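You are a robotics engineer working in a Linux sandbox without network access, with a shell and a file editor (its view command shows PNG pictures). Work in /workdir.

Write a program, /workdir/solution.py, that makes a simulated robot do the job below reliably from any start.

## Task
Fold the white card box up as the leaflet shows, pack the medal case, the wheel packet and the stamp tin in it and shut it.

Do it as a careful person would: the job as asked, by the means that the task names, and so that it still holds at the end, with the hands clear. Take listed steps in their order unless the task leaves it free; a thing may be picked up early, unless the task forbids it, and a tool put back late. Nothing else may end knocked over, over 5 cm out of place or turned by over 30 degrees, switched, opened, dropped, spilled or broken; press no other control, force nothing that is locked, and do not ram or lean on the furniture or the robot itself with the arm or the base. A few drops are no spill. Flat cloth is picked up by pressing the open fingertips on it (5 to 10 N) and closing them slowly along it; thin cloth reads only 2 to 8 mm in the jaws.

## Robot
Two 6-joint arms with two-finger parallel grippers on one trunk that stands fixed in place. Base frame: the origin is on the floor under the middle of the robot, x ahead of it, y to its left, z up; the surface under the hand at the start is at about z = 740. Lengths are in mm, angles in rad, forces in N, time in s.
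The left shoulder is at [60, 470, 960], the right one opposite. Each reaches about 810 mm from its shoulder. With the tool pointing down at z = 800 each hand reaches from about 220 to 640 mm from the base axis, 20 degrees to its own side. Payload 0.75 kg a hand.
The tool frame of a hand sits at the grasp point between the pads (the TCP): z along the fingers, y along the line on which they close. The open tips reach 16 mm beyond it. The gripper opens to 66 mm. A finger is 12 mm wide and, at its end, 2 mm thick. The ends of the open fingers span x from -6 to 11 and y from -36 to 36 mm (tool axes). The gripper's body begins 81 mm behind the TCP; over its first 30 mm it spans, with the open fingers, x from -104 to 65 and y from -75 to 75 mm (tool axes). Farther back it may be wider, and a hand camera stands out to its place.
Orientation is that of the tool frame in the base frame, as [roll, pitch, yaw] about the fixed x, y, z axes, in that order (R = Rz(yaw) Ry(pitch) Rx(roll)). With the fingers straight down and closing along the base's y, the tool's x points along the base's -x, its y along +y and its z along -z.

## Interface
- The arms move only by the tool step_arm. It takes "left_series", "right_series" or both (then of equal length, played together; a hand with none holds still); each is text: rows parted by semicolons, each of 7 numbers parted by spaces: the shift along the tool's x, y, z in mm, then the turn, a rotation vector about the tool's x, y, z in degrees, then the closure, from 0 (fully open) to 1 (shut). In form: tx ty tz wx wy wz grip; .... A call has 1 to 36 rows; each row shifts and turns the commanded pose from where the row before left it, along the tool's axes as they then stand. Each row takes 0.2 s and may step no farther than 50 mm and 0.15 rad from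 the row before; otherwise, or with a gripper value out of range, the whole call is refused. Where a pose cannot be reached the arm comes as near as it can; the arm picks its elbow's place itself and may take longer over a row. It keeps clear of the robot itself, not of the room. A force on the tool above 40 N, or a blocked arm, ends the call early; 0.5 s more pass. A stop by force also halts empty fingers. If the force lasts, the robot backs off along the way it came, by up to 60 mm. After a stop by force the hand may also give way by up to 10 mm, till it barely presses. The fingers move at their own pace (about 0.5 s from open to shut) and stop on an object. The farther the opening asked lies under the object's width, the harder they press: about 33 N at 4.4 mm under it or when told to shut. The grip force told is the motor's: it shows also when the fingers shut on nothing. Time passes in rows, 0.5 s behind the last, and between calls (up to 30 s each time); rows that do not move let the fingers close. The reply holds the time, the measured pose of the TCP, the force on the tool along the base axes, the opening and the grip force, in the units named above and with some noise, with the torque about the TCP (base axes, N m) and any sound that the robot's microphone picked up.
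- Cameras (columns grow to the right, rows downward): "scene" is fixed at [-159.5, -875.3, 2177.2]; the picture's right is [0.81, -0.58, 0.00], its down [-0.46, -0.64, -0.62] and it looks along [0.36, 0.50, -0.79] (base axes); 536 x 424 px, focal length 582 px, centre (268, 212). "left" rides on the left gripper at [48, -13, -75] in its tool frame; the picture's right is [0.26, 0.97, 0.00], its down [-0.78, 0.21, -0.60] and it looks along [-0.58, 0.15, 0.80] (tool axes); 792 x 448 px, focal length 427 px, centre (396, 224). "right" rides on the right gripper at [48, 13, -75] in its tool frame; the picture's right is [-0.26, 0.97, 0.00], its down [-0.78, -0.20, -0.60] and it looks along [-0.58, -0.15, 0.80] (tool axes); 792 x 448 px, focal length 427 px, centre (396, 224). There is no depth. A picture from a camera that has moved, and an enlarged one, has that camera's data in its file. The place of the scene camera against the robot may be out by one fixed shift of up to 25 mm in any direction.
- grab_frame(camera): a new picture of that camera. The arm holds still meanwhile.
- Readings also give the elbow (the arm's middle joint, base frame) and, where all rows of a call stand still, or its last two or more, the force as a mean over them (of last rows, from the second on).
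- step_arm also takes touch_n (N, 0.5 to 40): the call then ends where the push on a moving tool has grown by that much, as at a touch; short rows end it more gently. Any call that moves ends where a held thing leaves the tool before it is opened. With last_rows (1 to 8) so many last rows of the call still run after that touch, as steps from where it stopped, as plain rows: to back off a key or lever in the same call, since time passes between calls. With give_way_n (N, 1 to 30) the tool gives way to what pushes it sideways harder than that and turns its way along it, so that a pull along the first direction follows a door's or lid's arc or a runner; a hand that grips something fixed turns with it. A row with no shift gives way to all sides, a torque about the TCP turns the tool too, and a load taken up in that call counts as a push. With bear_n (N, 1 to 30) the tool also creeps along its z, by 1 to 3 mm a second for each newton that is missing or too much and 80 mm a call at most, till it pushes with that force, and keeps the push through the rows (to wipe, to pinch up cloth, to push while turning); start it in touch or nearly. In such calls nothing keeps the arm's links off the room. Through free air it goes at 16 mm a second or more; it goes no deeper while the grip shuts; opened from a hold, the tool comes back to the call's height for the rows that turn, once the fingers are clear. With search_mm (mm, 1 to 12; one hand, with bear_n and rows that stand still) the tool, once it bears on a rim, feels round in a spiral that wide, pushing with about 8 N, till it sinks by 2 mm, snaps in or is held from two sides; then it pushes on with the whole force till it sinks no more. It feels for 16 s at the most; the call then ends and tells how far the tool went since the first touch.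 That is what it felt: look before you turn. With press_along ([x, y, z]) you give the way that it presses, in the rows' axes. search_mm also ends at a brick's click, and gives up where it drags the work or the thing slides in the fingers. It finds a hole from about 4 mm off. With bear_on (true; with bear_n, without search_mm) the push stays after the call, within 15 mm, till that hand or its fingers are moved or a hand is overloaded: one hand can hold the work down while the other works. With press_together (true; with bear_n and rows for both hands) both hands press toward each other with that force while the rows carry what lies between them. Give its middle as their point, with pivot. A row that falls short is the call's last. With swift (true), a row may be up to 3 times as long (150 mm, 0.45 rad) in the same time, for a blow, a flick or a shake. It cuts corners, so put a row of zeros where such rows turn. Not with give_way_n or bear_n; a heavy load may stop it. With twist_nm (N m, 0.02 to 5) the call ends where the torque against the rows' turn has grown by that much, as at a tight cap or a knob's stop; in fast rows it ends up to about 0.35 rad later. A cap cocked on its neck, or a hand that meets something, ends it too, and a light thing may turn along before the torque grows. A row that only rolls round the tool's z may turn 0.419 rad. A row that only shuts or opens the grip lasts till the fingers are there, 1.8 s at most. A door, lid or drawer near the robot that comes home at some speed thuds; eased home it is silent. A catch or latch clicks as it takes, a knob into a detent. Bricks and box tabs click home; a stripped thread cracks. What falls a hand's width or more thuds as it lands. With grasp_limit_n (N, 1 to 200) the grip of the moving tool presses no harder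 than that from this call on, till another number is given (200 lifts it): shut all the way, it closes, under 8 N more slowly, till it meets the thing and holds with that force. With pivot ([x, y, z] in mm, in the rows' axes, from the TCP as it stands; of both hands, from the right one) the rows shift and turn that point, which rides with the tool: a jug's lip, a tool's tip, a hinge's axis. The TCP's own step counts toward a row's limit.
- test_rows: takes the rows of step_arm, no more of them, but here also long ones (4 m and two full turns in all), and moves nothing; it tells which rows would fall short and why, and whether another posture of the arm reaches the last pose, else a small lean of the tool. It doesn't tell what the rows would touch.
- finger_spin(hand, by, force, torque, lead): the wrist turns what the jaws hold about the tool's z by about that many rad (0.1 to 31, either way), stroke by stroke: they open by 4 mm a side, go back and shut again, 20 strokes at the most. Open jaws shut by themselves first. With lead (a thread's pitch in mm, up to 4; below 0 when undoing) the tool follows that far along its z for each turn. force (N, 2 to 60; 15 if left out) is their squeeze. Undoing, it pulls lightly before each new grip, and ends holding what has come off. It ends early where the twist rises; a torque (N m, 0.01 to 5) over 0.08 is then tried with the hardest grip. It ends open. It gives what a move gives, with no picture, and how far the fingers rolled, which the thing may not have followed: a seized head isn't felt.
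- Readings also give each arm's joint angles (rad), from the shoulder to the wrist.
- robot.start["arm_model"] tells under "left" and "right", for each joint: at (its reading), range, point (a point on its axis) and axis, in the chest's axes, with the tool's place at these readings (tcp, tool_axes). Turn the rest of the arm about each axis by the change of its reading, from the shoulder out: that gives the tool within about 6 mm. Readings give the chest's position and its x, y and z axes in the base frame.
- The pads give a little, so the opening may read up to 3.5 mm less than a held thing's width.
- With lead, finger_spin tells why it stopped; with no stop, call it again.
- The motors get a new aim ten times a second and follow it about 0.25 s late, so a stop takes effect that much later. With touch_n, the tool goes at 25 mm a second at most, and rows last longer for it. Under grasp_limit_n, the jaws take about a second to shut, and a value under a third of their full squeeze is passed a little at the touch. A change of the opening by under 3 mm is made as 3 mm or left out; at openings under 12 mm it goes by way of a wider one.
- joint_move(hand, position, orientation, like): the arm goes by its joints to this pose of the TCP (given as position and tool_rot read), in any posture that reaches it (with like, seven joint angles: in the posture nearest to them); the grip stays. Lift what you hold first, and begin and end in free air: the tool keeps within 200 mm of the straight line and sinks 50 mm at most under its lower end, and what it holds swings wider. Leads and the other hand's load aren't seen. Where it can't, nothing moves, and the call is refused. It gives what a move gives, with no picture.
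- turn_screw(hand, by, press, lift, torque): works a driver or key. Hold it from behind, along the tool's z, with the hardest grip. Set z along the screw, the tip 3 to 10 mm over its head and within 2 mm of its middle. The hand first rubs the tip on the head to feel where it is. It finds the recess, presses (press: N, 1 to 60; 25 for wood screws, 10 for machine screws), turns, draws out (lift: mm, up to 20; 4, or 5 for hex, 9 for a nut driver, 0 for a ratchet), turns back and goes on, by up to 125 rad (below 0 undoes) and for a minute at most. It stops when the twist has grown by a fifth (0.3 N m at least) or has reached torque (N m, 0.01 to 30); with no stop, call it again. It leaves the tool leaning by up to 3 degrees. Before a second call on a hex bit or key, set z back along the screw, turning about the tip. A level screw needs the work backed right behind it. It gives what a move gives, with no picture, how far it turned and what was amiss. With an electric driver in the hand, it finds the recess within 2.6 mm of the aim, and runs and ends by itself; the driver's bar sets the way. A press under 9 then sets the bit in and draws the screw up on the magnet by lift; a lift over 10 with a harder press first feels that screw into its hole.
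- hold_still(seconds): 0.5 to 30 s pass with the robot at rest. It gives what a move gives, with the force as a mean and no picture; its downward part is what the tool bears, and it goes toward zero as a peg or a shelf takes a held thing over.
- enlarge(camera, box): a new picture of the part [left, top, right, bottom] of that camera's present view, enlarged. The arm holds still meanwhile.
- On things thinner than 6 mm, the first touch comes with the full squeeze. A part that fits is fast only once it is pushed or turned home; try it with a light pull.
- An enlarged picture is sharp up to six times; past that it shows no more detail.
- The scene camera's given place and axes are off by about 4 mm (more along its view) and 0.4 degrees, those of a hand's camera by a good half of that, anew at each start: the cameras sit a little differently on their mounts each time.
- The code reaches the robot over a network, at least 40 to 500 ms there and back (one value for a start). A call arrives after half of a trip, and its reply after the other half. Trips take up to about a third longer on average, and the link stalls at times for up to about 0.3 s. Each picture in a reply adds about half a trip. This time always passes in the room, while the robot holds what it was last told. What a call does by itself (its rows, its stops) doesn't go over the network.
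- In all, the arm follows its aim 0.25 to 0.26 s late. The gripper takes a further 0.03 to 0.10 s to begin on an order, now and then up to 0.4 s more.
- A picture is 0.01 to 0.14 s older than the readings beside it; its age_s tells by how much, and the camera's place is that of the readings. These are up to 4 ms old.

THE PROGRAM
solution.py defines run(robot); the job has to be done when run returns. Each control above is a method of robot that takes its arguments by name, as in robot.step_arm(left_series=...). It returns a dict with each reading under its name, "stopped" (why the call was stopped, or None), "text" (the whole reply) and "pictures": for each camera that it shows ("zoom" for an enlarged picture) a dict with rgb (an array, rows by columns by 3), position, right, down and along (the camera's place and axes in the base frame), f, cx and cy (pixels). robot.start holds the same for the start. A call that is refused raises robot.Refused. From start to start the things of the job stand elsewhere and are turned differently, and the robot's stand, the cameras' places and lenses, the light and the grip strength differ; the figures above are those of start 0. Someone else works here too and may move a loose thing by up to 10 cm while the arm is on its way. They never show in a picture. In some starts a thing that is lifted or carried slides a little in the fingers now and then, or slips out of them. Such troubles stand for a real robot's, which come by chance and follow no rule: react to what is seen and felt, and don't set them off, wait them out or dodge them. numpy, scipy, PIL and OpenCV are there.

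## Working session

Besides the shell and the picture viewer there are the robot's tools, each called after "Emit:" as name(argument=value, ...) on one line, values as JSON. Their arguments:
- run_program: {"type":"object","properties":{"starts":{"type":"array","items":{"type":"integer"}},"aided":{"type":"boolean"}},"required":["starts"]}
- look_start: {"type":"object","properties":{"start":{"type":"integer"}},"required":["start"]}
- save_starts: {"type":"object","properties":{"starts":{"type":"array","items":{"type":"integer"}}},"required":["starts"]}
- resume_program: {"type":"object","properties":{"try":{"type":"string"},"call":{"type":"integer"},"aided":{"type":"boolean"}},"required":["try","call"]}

Start 0 reads:
clock: 0.0
left_position: [282.3, 57.0, 1052.2]
left_tool_rot: [3.126, -0.012, 3.138]
left_ft_force: [-0.4, 0.1, 0.5]
left_ft_torque: [0.02, 0.03, -0.03]
left_opening: 66.1
left_finger_force: 0.1
left_joint angles: [1.075, 0.415, 0.0, 1.016, 0.003, 1.728, 1.072]
left_elbow: [144.0, 315.1, 1209.9]
right_position: [411.8, -269.3, 1036.3]
right_tool_rot: [-3.133, -0.014, -3.14]
right_ft_force: [0.0, 0.0, 0.4]
right_ft_torque: [0.05, -0.03, 0.0]
right_opening: 66.1
right_finger_force: 0.0
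right_joint angles: [0.518, 0.166, 0.0, 1.438, 0.0, 1.555, 0.515]
right_elbow: [154.1, -416.1, 1246.2]
chest position: [-0.1, -0.2, 960.1]
chest axes: [[1.0, -0.0002, 0.0], [0.0002, 1.0, 0.0], [0.0, 0.0, 1.0]]
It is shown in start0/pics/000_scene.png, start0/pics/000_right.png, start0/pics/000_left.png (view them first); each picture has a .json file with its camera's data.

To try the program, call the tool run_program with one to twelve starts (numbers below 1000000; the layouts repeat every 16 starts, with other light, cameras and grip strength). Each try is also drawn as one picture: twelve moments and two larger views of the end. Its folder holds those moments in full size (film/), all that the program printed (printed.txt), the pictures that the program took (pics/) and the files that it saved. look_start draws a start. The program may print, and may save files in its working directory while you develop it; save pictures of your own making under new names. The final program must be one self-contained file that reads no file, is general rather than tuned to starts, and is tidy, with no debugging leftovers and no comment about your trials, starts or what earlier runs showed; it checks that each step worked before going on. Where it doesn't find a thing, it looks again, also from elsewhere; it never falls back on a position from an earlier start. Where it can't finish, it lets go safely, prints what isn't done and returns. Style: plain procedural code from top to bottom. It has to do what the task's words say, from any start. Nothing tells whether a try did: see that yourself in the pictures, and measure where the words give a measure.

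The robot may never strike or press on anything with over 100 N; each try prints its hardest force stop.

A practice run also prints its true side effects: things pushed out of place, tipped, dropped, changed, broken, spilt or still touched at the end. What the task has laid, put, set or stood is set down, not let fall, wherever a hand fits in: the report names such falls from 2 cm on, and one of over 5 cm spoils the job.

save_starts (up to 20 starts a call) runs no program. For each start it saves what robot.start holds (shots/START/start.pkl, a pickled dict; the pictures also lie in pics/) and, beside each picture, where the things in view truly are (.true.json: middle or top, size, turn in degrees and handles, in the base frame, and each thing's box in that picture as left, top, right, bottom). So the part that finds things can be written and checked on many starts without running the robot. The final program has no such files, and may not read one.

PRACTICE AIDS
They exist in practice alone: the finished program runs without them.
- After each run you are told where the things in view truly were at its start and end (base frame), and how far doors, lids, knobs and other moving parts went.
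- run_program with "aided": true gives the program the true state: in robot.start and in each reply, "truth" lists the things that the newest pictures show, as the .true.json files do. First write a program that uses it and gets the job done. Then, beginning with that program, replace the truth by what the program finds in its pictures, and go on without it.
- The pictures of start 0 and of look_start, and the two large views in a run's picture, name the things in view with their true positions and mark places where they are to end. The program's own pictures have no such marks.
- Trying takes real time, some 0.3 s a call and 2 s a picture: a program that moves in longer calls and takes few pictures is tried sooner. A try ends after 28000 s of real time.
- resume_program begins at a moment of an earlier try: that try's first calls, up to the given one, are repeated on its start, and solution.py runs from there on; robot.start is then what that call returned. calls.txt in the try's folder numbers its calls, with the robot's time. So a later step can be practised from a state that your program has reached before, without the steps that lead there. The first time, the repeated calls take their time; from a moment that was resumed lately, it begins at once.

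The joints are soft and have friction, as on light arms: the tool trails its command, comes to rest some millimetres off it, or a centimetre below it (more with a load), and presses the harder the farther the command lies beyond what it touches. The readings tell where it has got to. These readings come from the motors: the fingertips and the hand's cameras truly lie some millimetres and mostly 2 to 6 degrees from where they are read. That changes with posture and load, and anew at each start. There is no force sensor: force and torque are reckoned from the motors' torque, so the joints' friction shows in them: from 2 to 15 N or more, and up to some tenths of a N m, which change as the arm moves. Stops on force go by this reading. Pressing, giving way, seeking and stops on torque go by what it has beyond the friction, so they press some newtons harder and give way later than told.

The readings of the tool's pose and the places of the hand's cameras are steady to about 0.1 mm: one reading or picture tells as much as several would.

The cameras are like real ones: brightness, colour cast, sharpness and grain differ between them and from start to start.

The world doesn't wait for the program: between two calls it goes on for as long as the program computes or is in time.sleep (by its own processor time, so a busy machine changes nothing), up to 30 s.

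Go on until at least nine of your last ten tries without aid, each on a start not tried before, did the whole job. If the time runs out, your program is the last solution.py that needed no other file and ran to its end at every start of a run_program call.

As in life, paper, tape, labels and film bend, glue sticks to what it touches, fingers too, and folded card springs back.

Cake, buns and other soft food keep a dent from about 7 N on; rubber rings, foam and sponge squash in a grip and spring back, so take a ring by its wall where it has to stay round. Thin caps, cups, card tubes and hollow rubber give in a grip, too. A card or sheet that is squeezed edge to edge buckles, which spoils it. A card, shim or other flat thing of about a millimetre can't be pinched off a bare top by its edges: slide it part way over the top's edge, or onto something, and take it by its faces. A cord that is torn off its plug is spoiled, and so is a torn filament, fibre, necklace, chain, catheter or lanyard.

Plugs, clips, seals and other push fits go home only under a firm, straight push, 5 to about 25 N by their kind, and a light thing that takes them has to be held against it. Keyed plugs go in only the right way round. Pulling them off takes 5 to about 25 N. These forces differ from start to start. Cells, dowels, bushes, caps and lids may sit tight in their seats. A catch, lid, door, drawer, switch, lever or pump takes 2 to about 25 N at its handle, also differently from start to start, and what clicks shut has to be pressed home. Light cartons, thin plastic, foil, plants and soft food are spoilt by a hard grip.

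```bash
cd /workdir; ls -laR . | head -50; cat start0/pics/*.json; nproc; free -g; python3 -V
```

```text
.:
total 16
drwxr-xr-x  4 agent agent 4096 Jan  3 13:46 .
drwxr-xr-x 22 root  root  4096 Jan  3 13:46 ..
drwxr-xr-x  2 agent agent 4096 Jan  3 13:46 pics
drwxr-xr-x  3 agent agent 4096 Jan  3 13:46 start0

./pics:
total 8
drwxr-xr-x 2 agent agent 4096 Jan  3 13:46 .
drwxr-xr-x 4 agent agent 4096 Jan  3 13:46 ..

./start0:
total 12
drwxr-xr-x 3 agent agent 4096 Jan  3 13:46 .
drwxr-xr-x 4 agent agent 4096 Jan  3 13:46 ..
drwxr-xr-x 2 agent agent 4096 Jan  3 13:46 pics

./start0/pics:
total 1400
drwxr-xr-x 2 agent agent   4096 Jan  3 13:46 .
drwxr-xr-x 3 agent agent   4096 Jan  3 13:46 ..
-rw-r--r-- 1 agent agent    194 Jan  1  1970 000_left.json
-rw-r--r-- 1 agent agent 523253 Jan  1  1970 000_left.png
-rw-r--r-- 1 agent agent    195 Jan  1  1970 000_right.json
-rw-r--r-- 1 agent agent 501371 Jan  1  1970 000_right.png
-rw-r--r-- 1 agent agent    194 Jan  1  1970 000_scene.json
-rw-r--r-- 1 agent agent 384392 Jan  1  1970 000_scene.png
{"position": [236.4, 42.3, 1127.6], "right": [-0.2518, 0.9677, 0.0157], "down": [0.7836, 0.1944, 0.5902], "along": [0.568, 0.1609, -0.8071], "f": 427.4, "cx": 396.0, "cy": 224.0, "age_s": 0.048}{"position": [366.5, -257.7, 1111.9], "right": [0.2536, 0.9673, -0.0139], "down": [0.7844, -0.1972, 0.588], "along": [0.566, -0.16, -0.8087], "f": 427.4, "cx": 396.0, "cy": 224.0, "age_s": 0.042}{"position": [-159.5, -875.3, 2177.2], "right": [0.8149, -0.5796, 0.0], "down": [-0.4565, -0.642, -0.616], "along": [0.357, 0.502, -0.7878], "f": 582.5, "cx": 268.0, "cy": 212.0, "age_s": 0.049}2
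               total        used        free      shared  buff/cache   available
Mem:               3           0           3           0           0           3
Swap:              0           0           0
Python 3.13.15
```

View /workdir/start0/pics/000_scene.png

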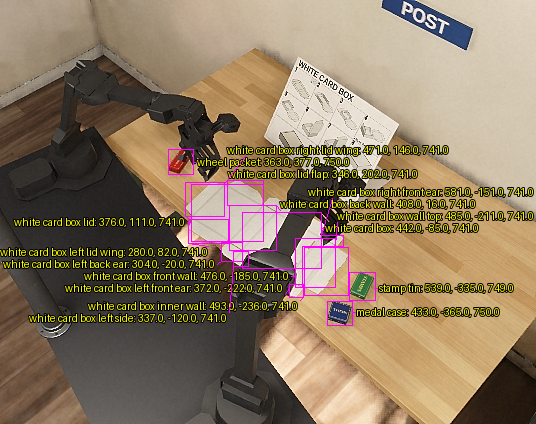

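View /workdir/start0/pics/000_right.png

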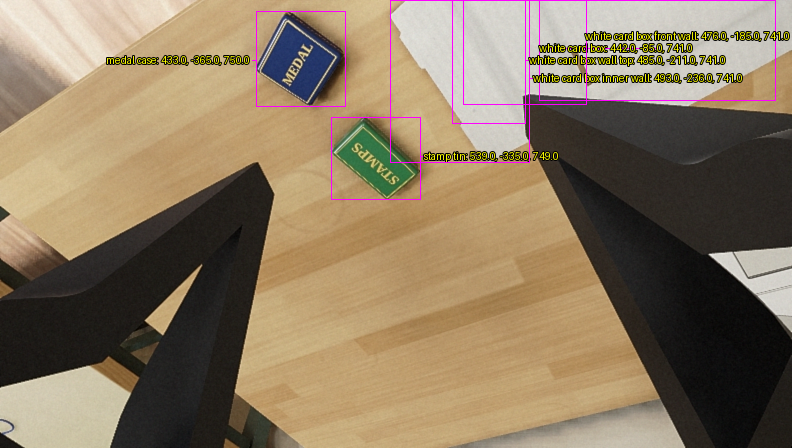

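View /workdir/start0/pics/000_left.png

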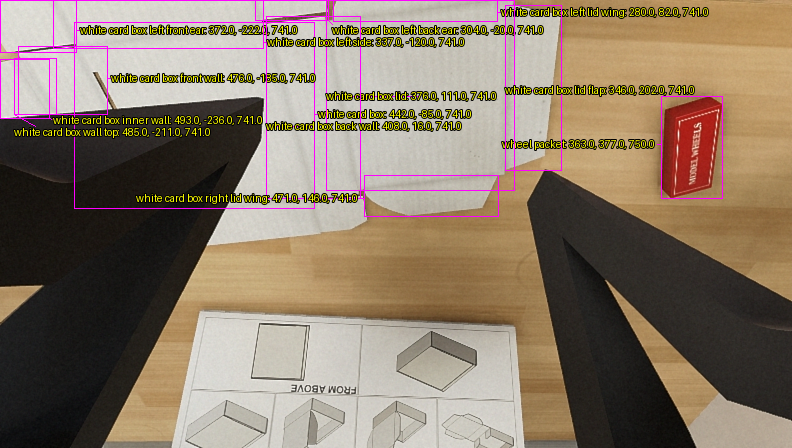

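Emit:
save_starts(starts=[0,1,2,3,4,5,6,7,8,9,10,11,12,13,14,15])

```text
shots/0: start.pkl, pics/000_scene.true.json, pics/000_right.true.json, pics/000_left.true.json
shots/1: start.pkl, pics/000_scene.true.json, pics/000_right.true.json, pics/000_left.true.json
shots/2: start.pkl, pics/000_scene.true.json, pics/000_right.true.json, pics/000_left.true.json
shots/3: start.pkl, pics/000_scene.true.json, pics/000_right.true.json, pics/000_left.true.json
shots/4: start.pkl, pics/000_scene.true.json, pics/000_right.true.json, pics/000_left.true.json
shots/5: start.pkl, pics/000_scene.true.json, pics/000_right.true.json, pics/000_left.true.json
shots/6: start.pkl, pics/000_scene.true.json, pics/000_right.true.json, pics/000_left.true.json
shots/7: start.pkl, pics/000_scene.true.json, pics/000_right.true.json, pics/000_left.true.json
shots/8: start.pkl, pics/000_scene.true.json, pics/000_right.true.json, pics/000_left.true.json
shots/9: start.pkl, pics/000_scene.true.json, pics/000_right.true.json, pics/000_left.true.json
shots/10: start.pkl, pics/000_scene.true.json, pics/000_right.true.json, pics/000_left.true.json
shots/11: start.pkl, pics/000_scene.true.json, pics/000_right.true.json, pics/000_left.true.json
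shots/12: start.pkl, pics/000_scene.true.json, pics/000_right.true.json, pics/000_left.true.json
shots/13: start.pkl, pics/000_scene.true.json, pics/000_right.true.json, pics/000_left.true.json
shots/14: start.pkl, pics/000_scene.true.json, pics/000_right.true.json, pics/000_left.true.json
shots/15: start.pkl, pics/000_scene.true.json, pics/000_right.true.json, pics/000_left.true.json
```

```bash
cd /workdir; ls shots/0 shots/0/pics; cat shots/0/pics/000_scene.true.json; python3 -c "
import pickle
d=pickle.load(open('shots/0/start.pkl','rb'))
for k,v in d.items():
    if k!='pictures': print(k,':',v)
print({k:{a:(b if a!='rgb' else b.shape) for a,b in v.items()} for k,v in d['pictures'].items()})
"
python3 -c "
from PIL import Image
for part in range(2):
  W=Image.new('RGB',(536*3,424*3))
  for i in range(8):
    W.paste(Image.open(f'shots/{i+8*part}/pics/000_scene.png'),((i%3)*536,(i//3)*424))
  W.save(f'pics/m{part}.png')
"
```

```text
shots/0:
pics
start.pkl

shots/0/pics:
000_left.json
000_left.png
000_left.true.json
000_right.json
000_right.png
000_right.true.json
000_scene.json
000_scene.png
000_scene.true.json
{"time_s": 0.0, "things": [{"name": "white card box", "centre": [442.0, -85.0, 741.0], "size": [173.0, 163.0, 3.0], "yaw": 19.0, "tilt": 0, "foot_top_z": [740.0, 743.0], "box": [242, 212, 321, 268]}, {"name": "medal case", "centre": [433.0, -365.0, 750.0], "size": [54.0, 54.0, 20.0], "yaw": 126.0, "tilt": 0, "foot_top_z": [740.0, 760.0], "box": [327, 301, 352, 325]}, {"name": "wheel packet", "centre": [363.0, 377.0, 750.0], "size": [95.0, 40.0, 20.0], "yaw": -149.0, "tilt": 0, "foot_top_z": [740.0, 760.0], "box": [168, 149, 193, 174]}, {"name": "stamp tin", "centre": [539.0, -335.0, 749.0], "size": [75.0, 46.0, 18.0], "yaw": -153.0, "tilt": 0, "foot_top_z":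 [740.0, 758.0], "box": [349, 272, 375, 300]}, {"name": "white card box left front ear", "centre": [372.0, -222.0, 741.0], "handles": [[388.0, -240.0, 741.0]], "moves": "turns", "axis": [-0.95, -0.32, 0.0], "pivot": [362.0, -194.0, 741.0], "now": -0.0, "shut_open": [90.0, 0.0], "box": [289, 284, 303, 297]}, {"name": "white card box inner wall", "centre": [493.0, -236.0, 741.0], "handles": [[498.0, -251.0, 741.0]], "moves": "turns", "axis": [-0.95, -0.32, 0.0], "pivot": [486.0, -214.0, 741.0], "now": 0.0, "shut_open": [90.0, 0.0], "box": [304, 247, 348, 295]}, {"name": "white card box wall top", "centre": [485.0, -211.0, 741.0], "moves": "turns", "axis": [-0.95, -0.32, 0.0], "pivot": [484.0, -207.0, 741.0], "now": -0.0, "shut_open": [90.0, 0.0], "box": [302, 246, 335, 287]}, {"name": "white card box left lid wing", "centre": [280.0, 82.0, 741.0], "handles": [[264.0, 88.0, 741.0]], "moves": "turns", "axis": [-0.32, 0.95, 0.0], "pivot": [299.0, 85.0, 741.0], "now": 0.0, "shut_open": [90.0, 0.0], "box": [188, 219, 228, 243]}, {"name": "white card box front wall", "centre": [476.0, -185.0, 741.0], "moves": "turns", "axis": [-0.95, -0.32, 0.0], "pivot": [468.0, -162.0, 741.0], "now": -0.0, "shut_open": [90.0, 0.0], "box": [295, 238, 335, 287]}, {"name": "white card box left back ear", "centre": [304.0, -20.0, 741.0], "handles": [[307.0, 2.0, 741.0]], "moves": "turns", "axis": [0.95, 0.32, 0.0], "pivot": [312.0, -46.0, 741.0], "now": 0.0, "shut_open": [90.0, 0.0], "box": [221, 242, 242, 261]}, {"name": "white card box lid", "centre": [376.0, 111.0, 741.0], "moves": "turns", "axis": [0.95, 0.32, 0.0], "pivot": [401.0, 38.0, 741.0], "now": 0.0, "shut_open": [90.0, 0.0], "box": [191, 184, 263, 241]}, {"name": "white card box back wall", "centre": [408.0, 16.0, 741.0], "moves": "turns",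 "axis": [0.95, 0.32, 0.0], "pivot": [416.0, -7.0, 741.0], "now": -0.0, "shut_open": [90.0, 0.0], "box": [229, 205, 276, 250]}, {"name": "white card box left side", "centre": [337.0, -120.0, 741.0], "moves": "turns", "axis": [-0.32, 0.95, 0.0], "pivot": [360.0, -112.0, 741.0], "now": 0.0, "shut_open": [90.0, 0.0], "box": [233, 251, 248, 266]}, {"name": "white card box lid flap", "centre": [346.0, 202.0, 741.0], "handles": [[342.0, 214.0, 741.0]], "moves": "turns", "axis": [0.95, 0.32, 0.0], "pivot": [352.0, 183.0, 741.0], "now": 0.0, "shut_open": [90.0, 0.0], "box": [185, 182, 224, 216]}, {"name": "white card box right front ear", "centre": [581.0, -151.0, 741.0], "handles": [[584.0, -174.0, 741.0]], "moves": "turns", "axis": [-0.95, -0.32, 0.0], "pivot": [573.0, -123.0, 741.0], "now": -0.0, "shut_open": [90.0, 0.0], "box": [321, 235, 343, 246]}, {"name": "white card box right lid wing", "centre": [471.0, 146.0, 741.0], "handles": [[480.0, 161.0, 741.0]], "moves": "turns", "axis": [0.32, -0.95, 0.0], "pivot": [454.0, 137.0, 741.0], "now": 0.0, "shut_open": [90.0, 0.0], "box": [227, 180, 263, 205]}]}stopped : None
text : clock: 0.0
left_position: [282.3, 57.0, 1052.2]
left_tool_rot: [3.126, -0.012, 3.138]
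left_ft_force: [-0.4, 0.1, 0.5]
left_ft_torque: [0.02, 0.03, -0.03]
left_opening: 66.1
left_finger_force: 0.1
left_joint angles: [1.075, 0.415, 0.0, 1.016, 0.003, 1.728, 1.072]
left_elbow: [144.0, 315.1, 1209.9]
right_position: [411.8, -269.3, 1036.3]
right_tool_rot: [-3.133, -0.014, -3.14]
right_ft_force: [0.0, 0.0, 0.4]
right_ft_torque: [0.05, -0.03, 0.0]
right_opening: 66.1
right_finger_force: 0.0
right_joint angles: [0.518, 0.166, 0.0, 1.438, 0.0, 1.555, 0.515]
right_elbow: [154.1, -416.1, 1246.2]
chest position: [-0.1, -0.2, 960.1]
chest axes: [[1.0, -0.0002, 0.0], [0.0002, 1.0, 0.0], [0.0, 0.0, 1.0]]
clock : 0.0
left_position : [282.3, 57.0, 1052.2]
left_tool_rot : [3.126, -0.012, 3.138]
left_ft_force : [-0.4, 0.1, 0.5]
left_ft_torque : [0.02, 0.03, -0.03]
left_opening : 66.1
left_finger_force : 0.1
left_joint angles : [1.075, 0.415, 0.0, 1.016, 0.003, 1.728, 1.072]
left_elbow : [144.0, 315.1, 1209.9]
right_position : [411.8, -269.3, 1036.3]
right_tool_rot : [-3.133, -0.014, -3.14]
right_ft_force : [0.0, 0.0, 0.4]
right_ft_torque : [0.05, -0.03, 0.0]
right_opening : 66.1
right_finger_force : 0.0
right_joint angles : [0.518, 0.166, 0.0, 1.438, 0.0, 1.555, 0.515]
right_elbow : [154.1, -416.1, 1246.2]
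chest position : [-0.1, -0.2, 960.1]
chest axes : [[1.0, -0.0002, 0.0], [0.0002, 1.0, 0.0], [0.0, 0.0, 1.0]]
arm_model : {'left': {'at': [1.07565, 0.41591, 0.0, 1.01631, 0.00367, 1.72857, 1.07163], 'range': [[-3.05433, 3.05433], [-1.81514, 1.22173], [0.0, 0.0], [0.03491, 3.10669], [-3.05433, 3.05433], [-1.8326, 2.19911], [-3.05433, 3.05433]], 'point': [[60.0, 470.0, -48.1], [60.0, 470.0, 0.0], [60.0, 470.0, 0.0], [143.5, 315.4, 250.4], [237.6, 141.1, 278.0], [284.6, 54.0, 291.9], [283.4, 55.6, 187.1]], 'axis': [[0.0, 0.0, -1.0], [0.8799, 0.4752, 0.0], [0.0, 0.0, 0.0], [0.8799, 0.4752, 0.0], [-0.4706, 0.8714, -0.1383], [0.8801, 0.4747, -0.0036], [0.0122, -0.015, 0.9998]], 'slides': [False, False, False, False, False, False, False], 'tcp': [282.3, 57.0, 92.2], 'tool_axes': [[-0.9999, 0.0037, 0.0115], [0.0039, 0.9999, 0.015], [-0.0114, 0.015, -0.9998]]}, 'right': {'at': [0.51871, 0.1665, 0.0, 1.43763, -0.00035, 1.55439, 0.51505], 'range': [[-3.05433, 3.05433], [-1.81514, 1.22173], [0.0, 0.0], [0.03491, 3.10669], [-3.05433, 3.05433], [-1.8326, 2.19911], [-3.05433, 3.05433]], 'point': [[60.0, -470.0, -48.0], [60.0, -470.0, 0.0], [60.0, -470.0, 0.0], [154.2, -416.2, 286.0], [327.8, -317.1, 279.3], [414.6, -267.6, 276.0], [413.1, -268.5, 171.2]], 'axis': [[0.0, 0.0, 1.0], [-0.4957, 0.8685, 0.0], [0.0, 0.0, 0.0], [-0.4957, 0.8685, 0.0], [0.868, 0.4954, -0.0333], [-0.4957, 0.8685, -0.0004], [-0.0144, -0.0087, -0.9999]], 'slides': [False, False, False, False, False, False, False], 'tcp': [411.8, -269.4, 76.3], 'tool_axes': [[-0.9999, -0.0027, 0.0137], [-0.0028, 1.0, -0.0087], [-0.0136, -0.0087, -0.9999]]}}
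{'scene': {'position': array([-159.5, -875.3, 2177.2]), 'right': array([ 0.8149, -0.5796,  0.    ]), 'down': array([-0.4565, -0.642 , -0.616 ]), 'along': array([ 0.357 ,  0.502 , -0.7878]), 'f': 582.5, 'cx': 268.0, 'cy': 212.0, 'age_s': 0.049, 'rgb': (424, 536, 3)}, 'right': {'position': array([ 366.5, -257.7, 1111.9]), 'right': array([ 0.2536,  0.9673, -0.0139]), 'down': array([ 0.7844, -0.1972,  0.588 ]), 'along': array([ 0.566 , -0.16  , -0.8087]), 'f': 427.4, 'cx': 396.0, 'cy': 224.0, 'age_s': 0.042, 'rgb': (448, 792, 3)}, 'left': {'position': array([ 236.4,   42.3, 1127.6]), 'right': array([-0.2518,  0.9677,  0.0157]), 'down': array([0.7836, 0.1944, 0.5902]), 'along': array([ 0.568 ,  0.1609, -0.8071]), 'f': 427.4, 'cx': 396.0, 'cy': 224.0, 'age_s': 0.048, 'rgb': (448, 792, 3)}}
```

View /workdir/pics/m0.png

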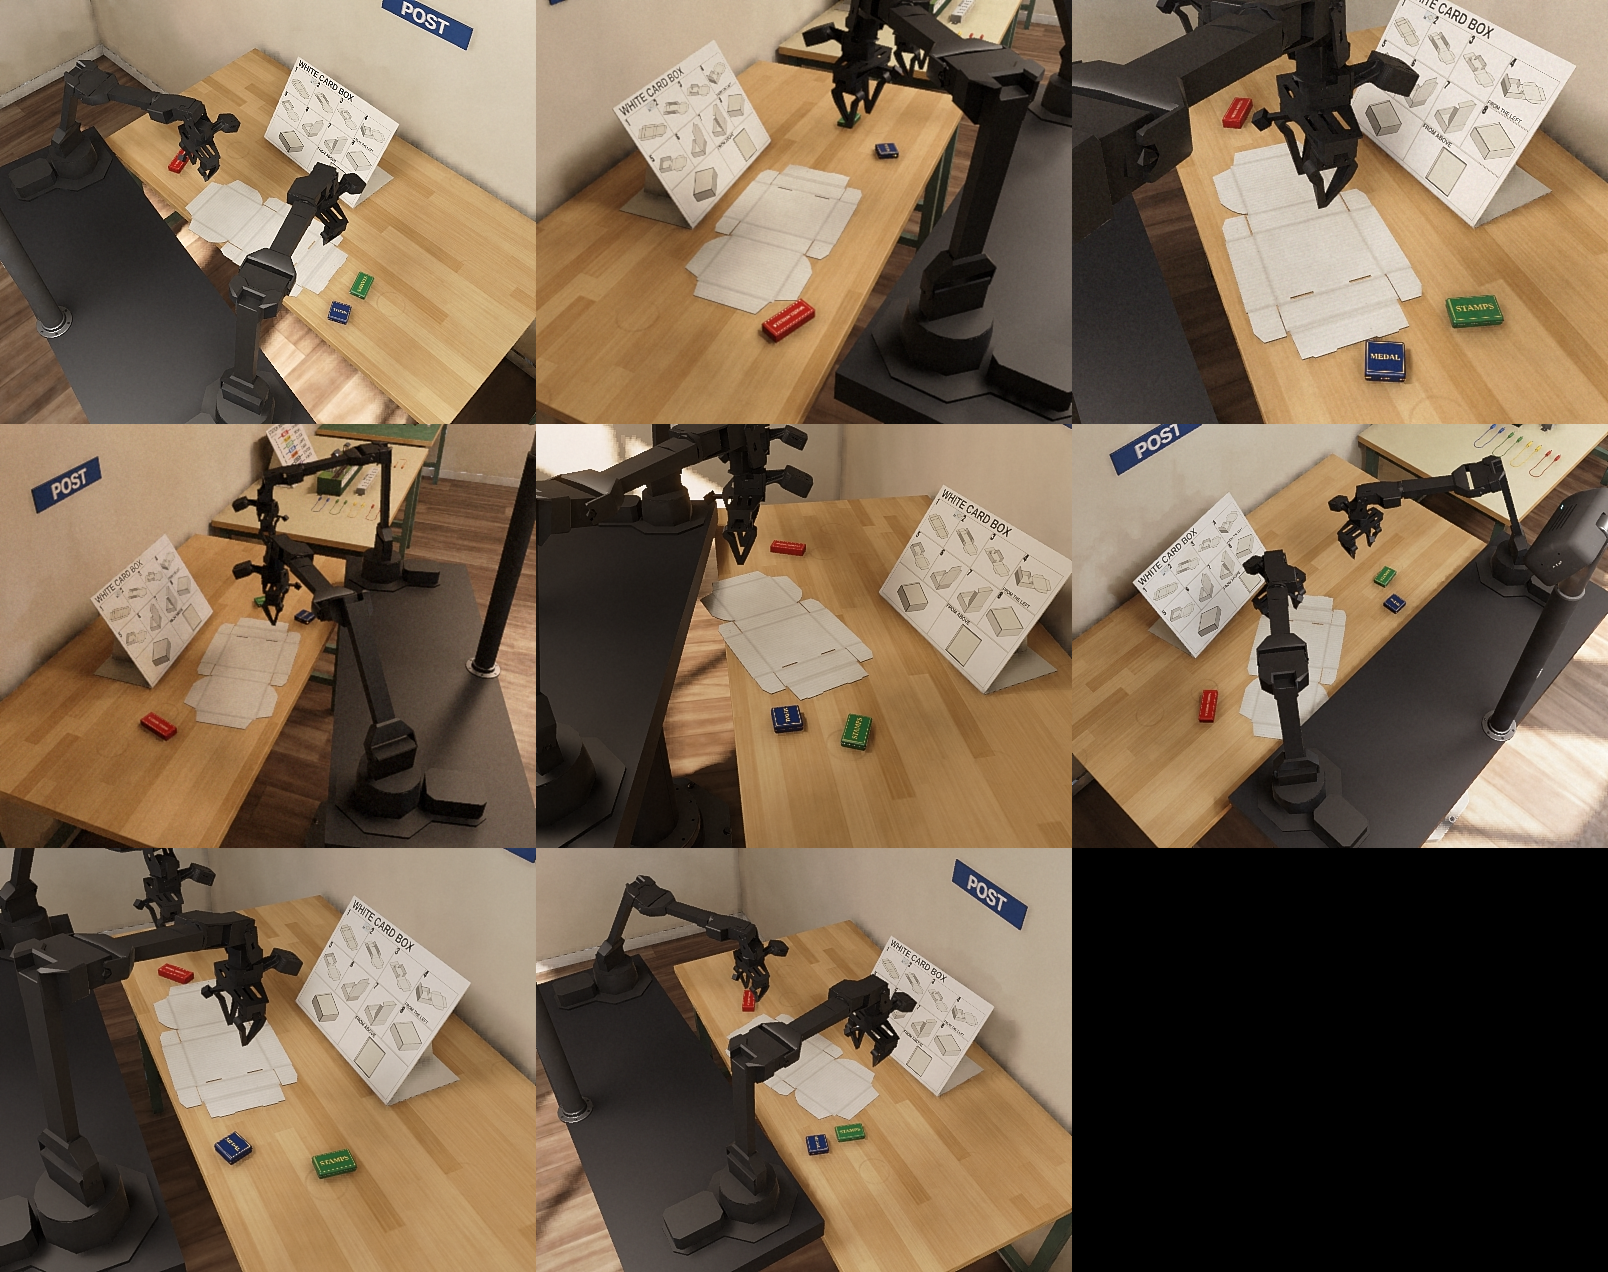

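View /workdir/pics/m1.png

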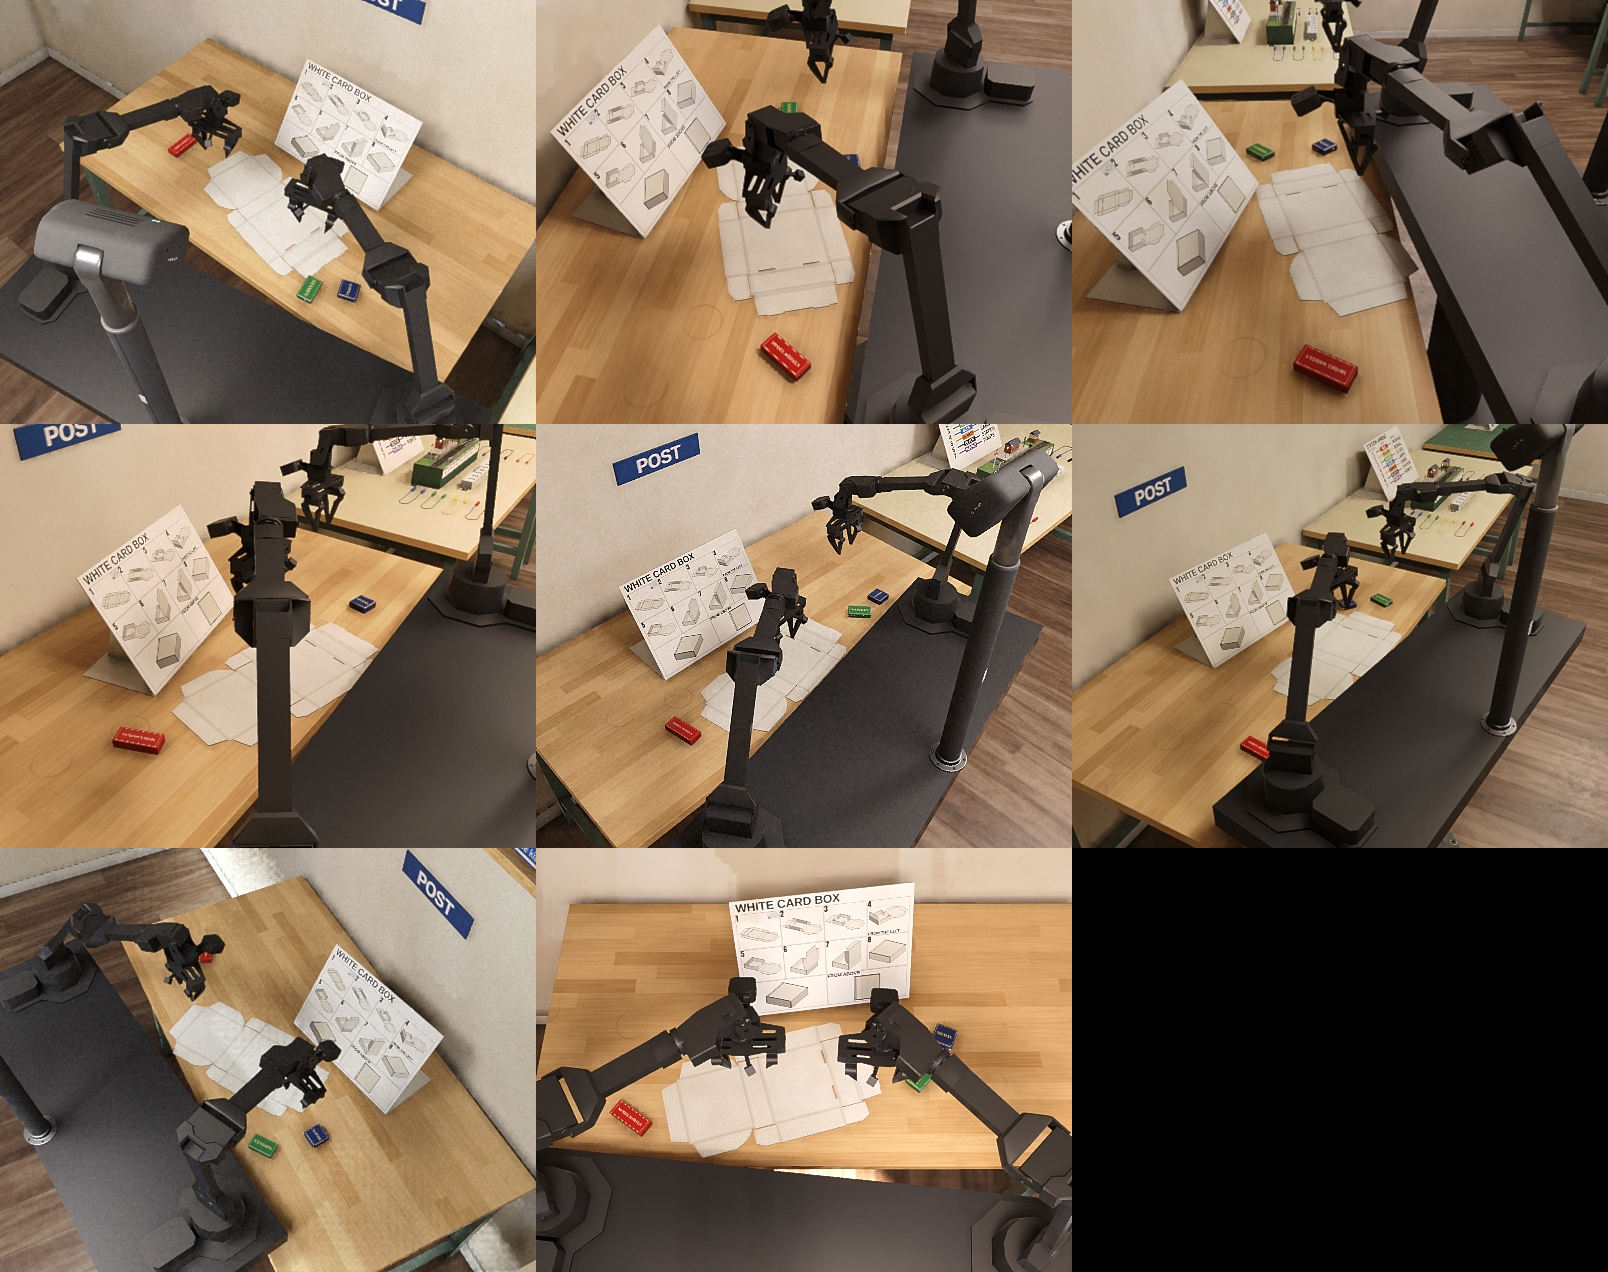

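```bash
cd /workdir; cat > tools_truth.py <<'E'
import json,pickle,numpy as np,sys
for s in range(16):
    T={}
    for c in ['scene','left','right']:
        for t in json.load(open(f'shots/{s}/pics/000_{c}.true.json'))['things']: T[t['name']]=t
    d=pickle.load(open(f'shots/{s}/start.pkl','rb'))
    print(s, 'L',d['left_position'],'R',d['right_position'],'sh',d['arm_model']['left']['point'][1],d['chest position'], 'cam',d['pictures']['scene']['position'], d['pictures']['scene']['f'],d['pictures']['left']['f'])
    for n,t in T.items():
        if 'size' in t: print('    ',n,t['centre'],t['size'],t['yaw'],t['foot_top_z'])
    if 'white card box' in T:
        b=T['white card box'];a=np.radians(b['yaw']);R=np.array([[np.cos(a),np.sin(a)],[-np.sin(a),np.cos(a)]])
        if len(sys.argv)>1:
          for n,t in sorted(T.items()):
            if 'pivot' in t: print('        ',n,'c',np.round(R@(np.array(t['centre'][:2])-b['centre'][:2])),'piv',np.round(R@(np.array(t['pivot'][:2])-b['centre'][:2])),t['pivot'][2],'ax',np.round(R@t['axis'][:2],1),t['now'],t['shut_open'],[np.round(R@(np.array(h[:2])-b['centre'][:2])) for h in t.get('handles',[])])
E
python3 tools_truth.py; python3 tools_truth.py 1 | head -70
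```

```text
0 L [282.3, 57.0, 1052.2] R [411.8, -269.3, 1036.3] sh [60.0, 470.0, 0.0] [-0.1, -0.2, 960.1] cam [-159.5 -875.3 2177.2] 582.5 427.4
     white card box [442.0, -85.0, 741.0] [173.0, 163.0, 3.0] 19.0 [740.0, 743.0]
     medal case [433.0, -365.0, 750.0] [54.0, 54.0, 20.0] 126.0 [740.0, 760.0]
     wheel packet [363.0, 377.0, 750.0] [95.0, 40.0, 20.0] -149.0 [740.0, 760.0]
     stamp tin [539.0, -335.0, 749.0] [75.0, 46.0, 18.0] -153.0 [740.0, 758.0]
1 L [325.5, 262.7, 1070.7] R [348.5, -55.1, 1030.4] sh [60.0, 470.0, 0.0] [0.0, -0.1, 960.0] cam [ -65.8 1092.1 1536.2] 582.5 427.4
     white card box [512.0, 189.0, 741.0] [173.0, 163.0, 3.0] 9.0 [740.0, 743.0]
     medal case [432.0, -158.0, 750.0] [54.0, 54.0, 20.0] -52.0 [740.0, 760.0]
0 L [282.3, 57.0, 1052.2] R [411.8, -269.3, 1036.3] sh [60.0, 470.0, 0.0] [-0.1, -0.2, 960.1] cam [-159.5 -875.3 2177.2] 582.5 427.4
     white card box [442.0, -85.0, 741.0] [173.0, 163.0, 3.0] 19.0 [740.0, 743.0]
     medal case [433.0, -365.0, 750.0] [54.0, 54.0, 20.0] 126.0 [740.0, 760.0]
     wheel packet [363.0, 377.0, 750.0] [95.0, 40.0, 20.0] -149.0 [740.0, 760.0]
     stamp tin [539.0, -335.0, 749.0] [75.0, 46.0, 18.0] -153.0 [740.0, 758.0]
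         white card box back wall c [  1. 107.] piv [ 1. 82.] 741.0 ax [ 1. -0.] -0.0 [90.0, 0.0] []
         white card box front wall c [  -0. -106.] piv [ -0. -81.] 741.0 ax [-1.  0.] -0.0 [90.0, 0.0] []
         white card box inner wall c [  -1. -159.] piv [  -0. -136.] 741.0 ax [-1.  0.] 0.0 [90.0, 0.0] [array([  -1., -175.])]
         white card box left back ear c [-109.  106.] piv [-110.   79.] 741.0 ax [ 1. -0.] 0.0 [90.0, 0.0] [array([-99., 126.])]
         white card box left front ear c [-111. -107.] piv [-111.  -77.] 741.0 ax [-1.  0.] -0.0 [90.0, 0.0] [array([-102., -129.])]
         white card box left lid wing c [-99. 211.] piv [-80. 207.] 741.0 ax [0. 1.] 0.0 [90.0, 0.0] [array([-112.,  222.])]
         white card box left side c [-111.    1.] piv [-86.   1.] 741.0 ax [0. 1.] 0.0 [90.0, 0.0] []
         white card box lid c [  1. 207.] piv [  1. 130.] 741.0 ax [ 1. -0.] 0.0 [90.0, 0.0] []
         white card box lid flap c [  3. 303.] piv [  2. 283.] 741.0 ax [ 1. -0.] 0.0 [90.0, 0.0] [array([  3., 315.])]
         white card box right front ear c [ 110. -108.] piv [111. -79.] 741.0 ax [-1.  0.] -0.0 [90.0, 0.0] [array([ 105., -130.])]
         white card box right lid wing c [103. 209.] piv [ 84. 206.] 741.0 ax [-0. -1.] 0.0 [90.0, 0.0] [array([116., 220.])]
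         white card box wall top c [  -0. -133.] piv [  -0. -129.] 741.0 ax [-1.  0.] -0.0 [90.0, 0.0] []
1 L [325.5, 262.7, 1070.7] R [348.5, -55.1, 1030.4] sh [60.0, 470.0, 0.0] [0.0, -0.1, 960.0] cam [ -65.8 1092.1 1536.2] 582.5 427.4
     white card box [512.0, 189.0, 741.0] [173.0, 163.0, 3.0] 9.0 [740.0, 743.0]
     medal case [432.0, -158.0, 750.0] [54.0, 54.0, 20.0] -52.0 [740.0, 760.0]Traceback (most recent call last):
  File "/workdir/tools_truth.py", line 9, in <module>
    if 'size' in t: print('    ',n,t['centre'],t['size'],t['yaw'],t['foot_top_z'])
                                   ~^^^^^^^^^^
KeyError: 'centre'
Traceback (most recent call last):
  File "/workdir/tools_truth.py", line 9, in <module>
    if 'size' in t: print('    ',n,t['centre'],t['size'],t['yaw'],t['foot_top_z'])
                                   ~^^^^^^^^^^
KeyError: 'centre'
```

```bash
cd /workdir; cat > solution.py <<'E'
import numpy as np
def run(robot):
    r=robot.enlarge(camera='scene', box=[185,30,385,180])
    print(r['text'])
    r=robot.enlarge(camera='scene', box=[185,45,285,120])
    r=robot.enlarge(camera='scene', box=[280,35,380,110])
    r=robot.enlarge(camera='scene', box=[190,90,290,165])
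    r=robot.enlarge(camera='scene', box=[280,80,380,155])
    r=robot.enlarge(camera='scene', box=[120,160,360,330])
    print({k:(v if k!='rgb' else v.shape) for k,v in r['pictures']['zoom'].items()})
    r=robot.step_arm(left_series='0 0 -10 0 0 0 0')
    print(r['text'], r['pictures'].keys(), r.keys())
    print(r.get('truth'))
    print([m for m in dir(robot) if not m.startswith('_')])
E
```

```text
(no output)
```

Emit:
run_program(starts=[15], aided=true)

```text
start 15: the program ran to its end; ended at 3 s after 7 calls; force stops 0; side effects: none; picture: runs/002_start15/film.png
truly, at the start (base frame, mm): white card box middle [417.0, 15.0, 741.0], turned 21.0 degrees; medal case middle [570.0, -329.0, 750.0], turned -107.0 degrees; white card box inside top [416.0, 17.0, 743.0], turned 21.0 degrees; wheel packet middle [283.0, 394.0, 750.0], turned -119.0 degrees; stamp tin middle [459.0, -278.0, 749.0], turned -36.0 degrees; white card box back wall middle [379.0, 114.0, 741.0], turned to -0.0 degrees (shut 90.0, open 0.0); white card box left back ear middle [276.0, 73.0, 741.0], turned to 0.0 degrees (shut 90.0, open 0.0); white card box left front ear middle [353.0, -125.0, 741.0], turned to -0.0 degrees (shut 90.0, open 0.0); white card box lid middle [342.0, 207.0, 741.0], turned to 0.0 degrees (shut 90.0, open 0.0); white card box left lid wing middle [248.0, 174.0, 741.0], turned to 0.0 degrees (shut 90.0, open 0.0); white card box left side middle [314.0, -25.0, 741.0], turned to 0.0 degrees (shut 90.0, open 0.0); white card box front wall middle [455.0, -83.0, 741.0], turned to -0.0 degrees (shut 90.0, open 0.0); white card box right back ear middle [482.0, 153.0, 741.0], turned to 0.0 degrees (shut 90.0, open 0.0); white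 card box wall top middle [465.0, -109.0, 741.0], turned to -0.0 degrees (shut 90.0, open 0.0); white card box inner wall middle [475.0, -134.0, 741.0], turned to 0.0 degrees (shut 90.0, open 0.0); white card box right lid wing middle [435.0, 247.0, 741.0], turned to 0.0 degrees (shut 90.0, open 0.0)
truly, at the end (base frame, mm): white card box middle [417.0, 15.0, 741.0], turned 21.0 degrees; medal case middle [570.0, -329.0, 750.0], turned -107.0 degrees; white card box inside top [416.0, 17.0, 743.0], turned 21.0 degrees; wheel packet middle [283.0, 394.0, 750.0], turned -119.0 degrees; stamp tin middle [459.0, -278.0, 749.0], turned -36.0 degrees; white card box left front ear middle [353.0, -125.0, 741.0], turned to -0.0 degrees (shut 90.0, open 0.0); white card box back wall middle [379.0, 114.0, 741.0], turned to -0.0 degrees (shut 90.0, open 0.0); white card box left back ear middle [276.0, 73.0, 741.0], turned to 0.0 degrees (shut 90.0, open 0.0); white card box lid middle [342.0, 207.0, 741.0], turned to 0.0 degrees (shut 90.0, open 0.0); white card box left lid wing middle [248.0, 174.0, 741.0], turned to 0.0 degrees (shut 90.0, open 0.0); white card box left side middle [314.0, -25.0, 741.0], turned to 0.0 degrees (shut 90.0, open 0.0); white card box front wall middle [455.0, -83.0, 741.0], turned to -0.0 degrees (shut 90.0, open 0.0); white card box wall top middle [465.0, -109.0, 741.0], turned to -0.0 degrees (shut 90.0, open 0.0); white card box inner wall middle [475.0, -134.0, 741.0], turned to 0.0 degrees (shut 90.0, open 0.0); white card box right back ear middle [482.0, 153.0, 741.0], turned to 0.0 degrees (shut 90.0, open 0.0); white card box right lid wing middle [435.0, 247.0, 741.0], turned to 0.0 degrees (shut 90.0, open 0.0)
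truly, parts that move: white card box back wall turns from 90 (shut) to 0 (open) degrees: -0 at the start, -0 to -0 on the way, -0 at the end; white card box left back ear turns from 90 (shut) to 0 (open) degrees: 0 at the start, 0 to 0 on the way, 0 at the end; white card box left front ear turns from 90 (shut) to 0 (open) degrees: -0 at the start, -0 to -0 on the way, -0 at the end; white card box lid turns from 90 (shut) to 0 (open) degrees: 0 at the start, 0 to 0 on the way, 0 at the end; white card box left lid wing turns from 90 (shut) to 0 (open) degrees: 0 at the start, 0 to 0 on the way, 0 at the end; white card box left side turns from 90 (shut) to 0 (open) degrees: 0 at the start, 0 to 0 on the way, 0 at the end; white card box front wall turns from 90 (shut) to 0 (open) degrees: -0 at the start, -0 to -0 on the way, -0 at the end; white card box right back ear turns from 90 (shut) to 0 (open) degrees: 0 at the start, 0 to 0 on the way, 0 at the end
tilt': 0, 'foot_top_z': [740.0, 760.0]}, {'name': 'stamp tin', 'centre': [459.0, -278.0, 749.0], 'size': [75.0, 46.0, 18.0], 'yaw': -36.0, 'tilt': 0, 'foot_top_z': [740.0, 758.0]}, {'name': 'white card box left front ear', 'centre': [353.0, -125.0, 741.0], 'handles': [[370.0, -143.0, 741.0]], 'moves': 'turns', 'axis': [-0.93, -0.36, 0.0], 'pivot': [342.0, -98.0, 741.0], 'now': -0.0, 'shut_open': [90.0, 0.0]}, {'name': 'white card box back wall', 'centre': [379.0, 114.0, 741.0], 'moves': 'turns', 'axis': [0.93, 0.36, 0.0], 'pivot': [388.0, 91.0, 741.0], 'now': -0.0, 'shut_open': [90.0, 0.0]}, {'name': 'white card box left back ear', 'centre': [276.0, 73.0, 741.0], 'handles': [[278.0, 96.0, 741.0]], 'moves': 'turns', 'axis': [0.93, 0.36, 0.0], 'pivot': [285.0, 48.0, 741.0], 'now': 0.0, 'shut_open': [90.0, 0.0]}, {'name':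 'white card box lid', 'centre': [342.0, 207.0, 741.0], 'moves': 'turns', 'axis': [0.93, 0.36, 0.0], 'pivot': [370.0, 136.0, 741.0], 'now': 0.0, 'shut_open': [90.0, 0.0]}, {'name': 'white card box left lid wing', 'centre': [248.0, 174.0, 741.0], 'handles': [[231.0, 179.0, 741.0]], 'moves': 'turns', 'axis': [-0.36, 0.93, 0.0], 'pivot': [266.0, 178.0, 741.0], 'now': 0.0, 'shut_open': [90.0, 0.0]}, {'name': 'white card box left side', 'centre': [314.0, -25.0, 741.0], 'moves': 'turns', 'axis': [-0.36, 0.93, 0.0], 'pivot': [336.0, -16.0, 741.0], 'now': 0.0, 'shut_open': [90.0, 0.0]}, {'name': 'white card box front wall', 'centre': [455.0, -83.0, 741.0], 'moves': 'turns', 'axis': [-0.93, -0.36, 0.0], 'pivot': [447.0, -61.0, 741.0], 'now': -0.0, 'shut_open': [90.0, 0.0]}, {'name': 'white card box wall top', 'centre': [465.0, -109.0, 741.0], 'moves': 'turns', 'axis': [-0.93, -0.36, 0.0], 'pivot': [464.0, -106.0, 741.0], 'now': -0.0, 'shut_open': [90.0, 0.0]}, {'name': 'white card box inner wall', 'centre': [475.0, -134.0, 741.0], 'handles': [[481.0, -149.0, 741.0]], 'moves': 'turns', 'axis': [-0.93, -0.36, 0.0], 'pivot': [466.0, -112.0, 741.0], 'now': 0.0, 'shut_open': [90.0, 0.0]}, {'name': 'white card box right back ear', 'centre': [482.0, 153.0, 741.0], 'handles': [[471.0, 171.0, 741.0]], 'moves': 'turns', 'axis': [0.93, 0.36, 0.0], 'pivot': [492.0, 128.0, 741.0], 'now': 0.0, 'shut_open': [90.0, 0.0]}, {'name': 'white card box right lid wing', 'centre': [435.0, 247.0, 741.0], 'handles': [[444.0, 262.0, 741.0]], 'moves': 'turns', 'axis': [0.36, -0.93, 0.0], 'pivot': [419.0, 237.0, 741.0], 'now': 0.0, 'shut_open': [90.0, 0.0]}]
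['Refused', 'start']
```

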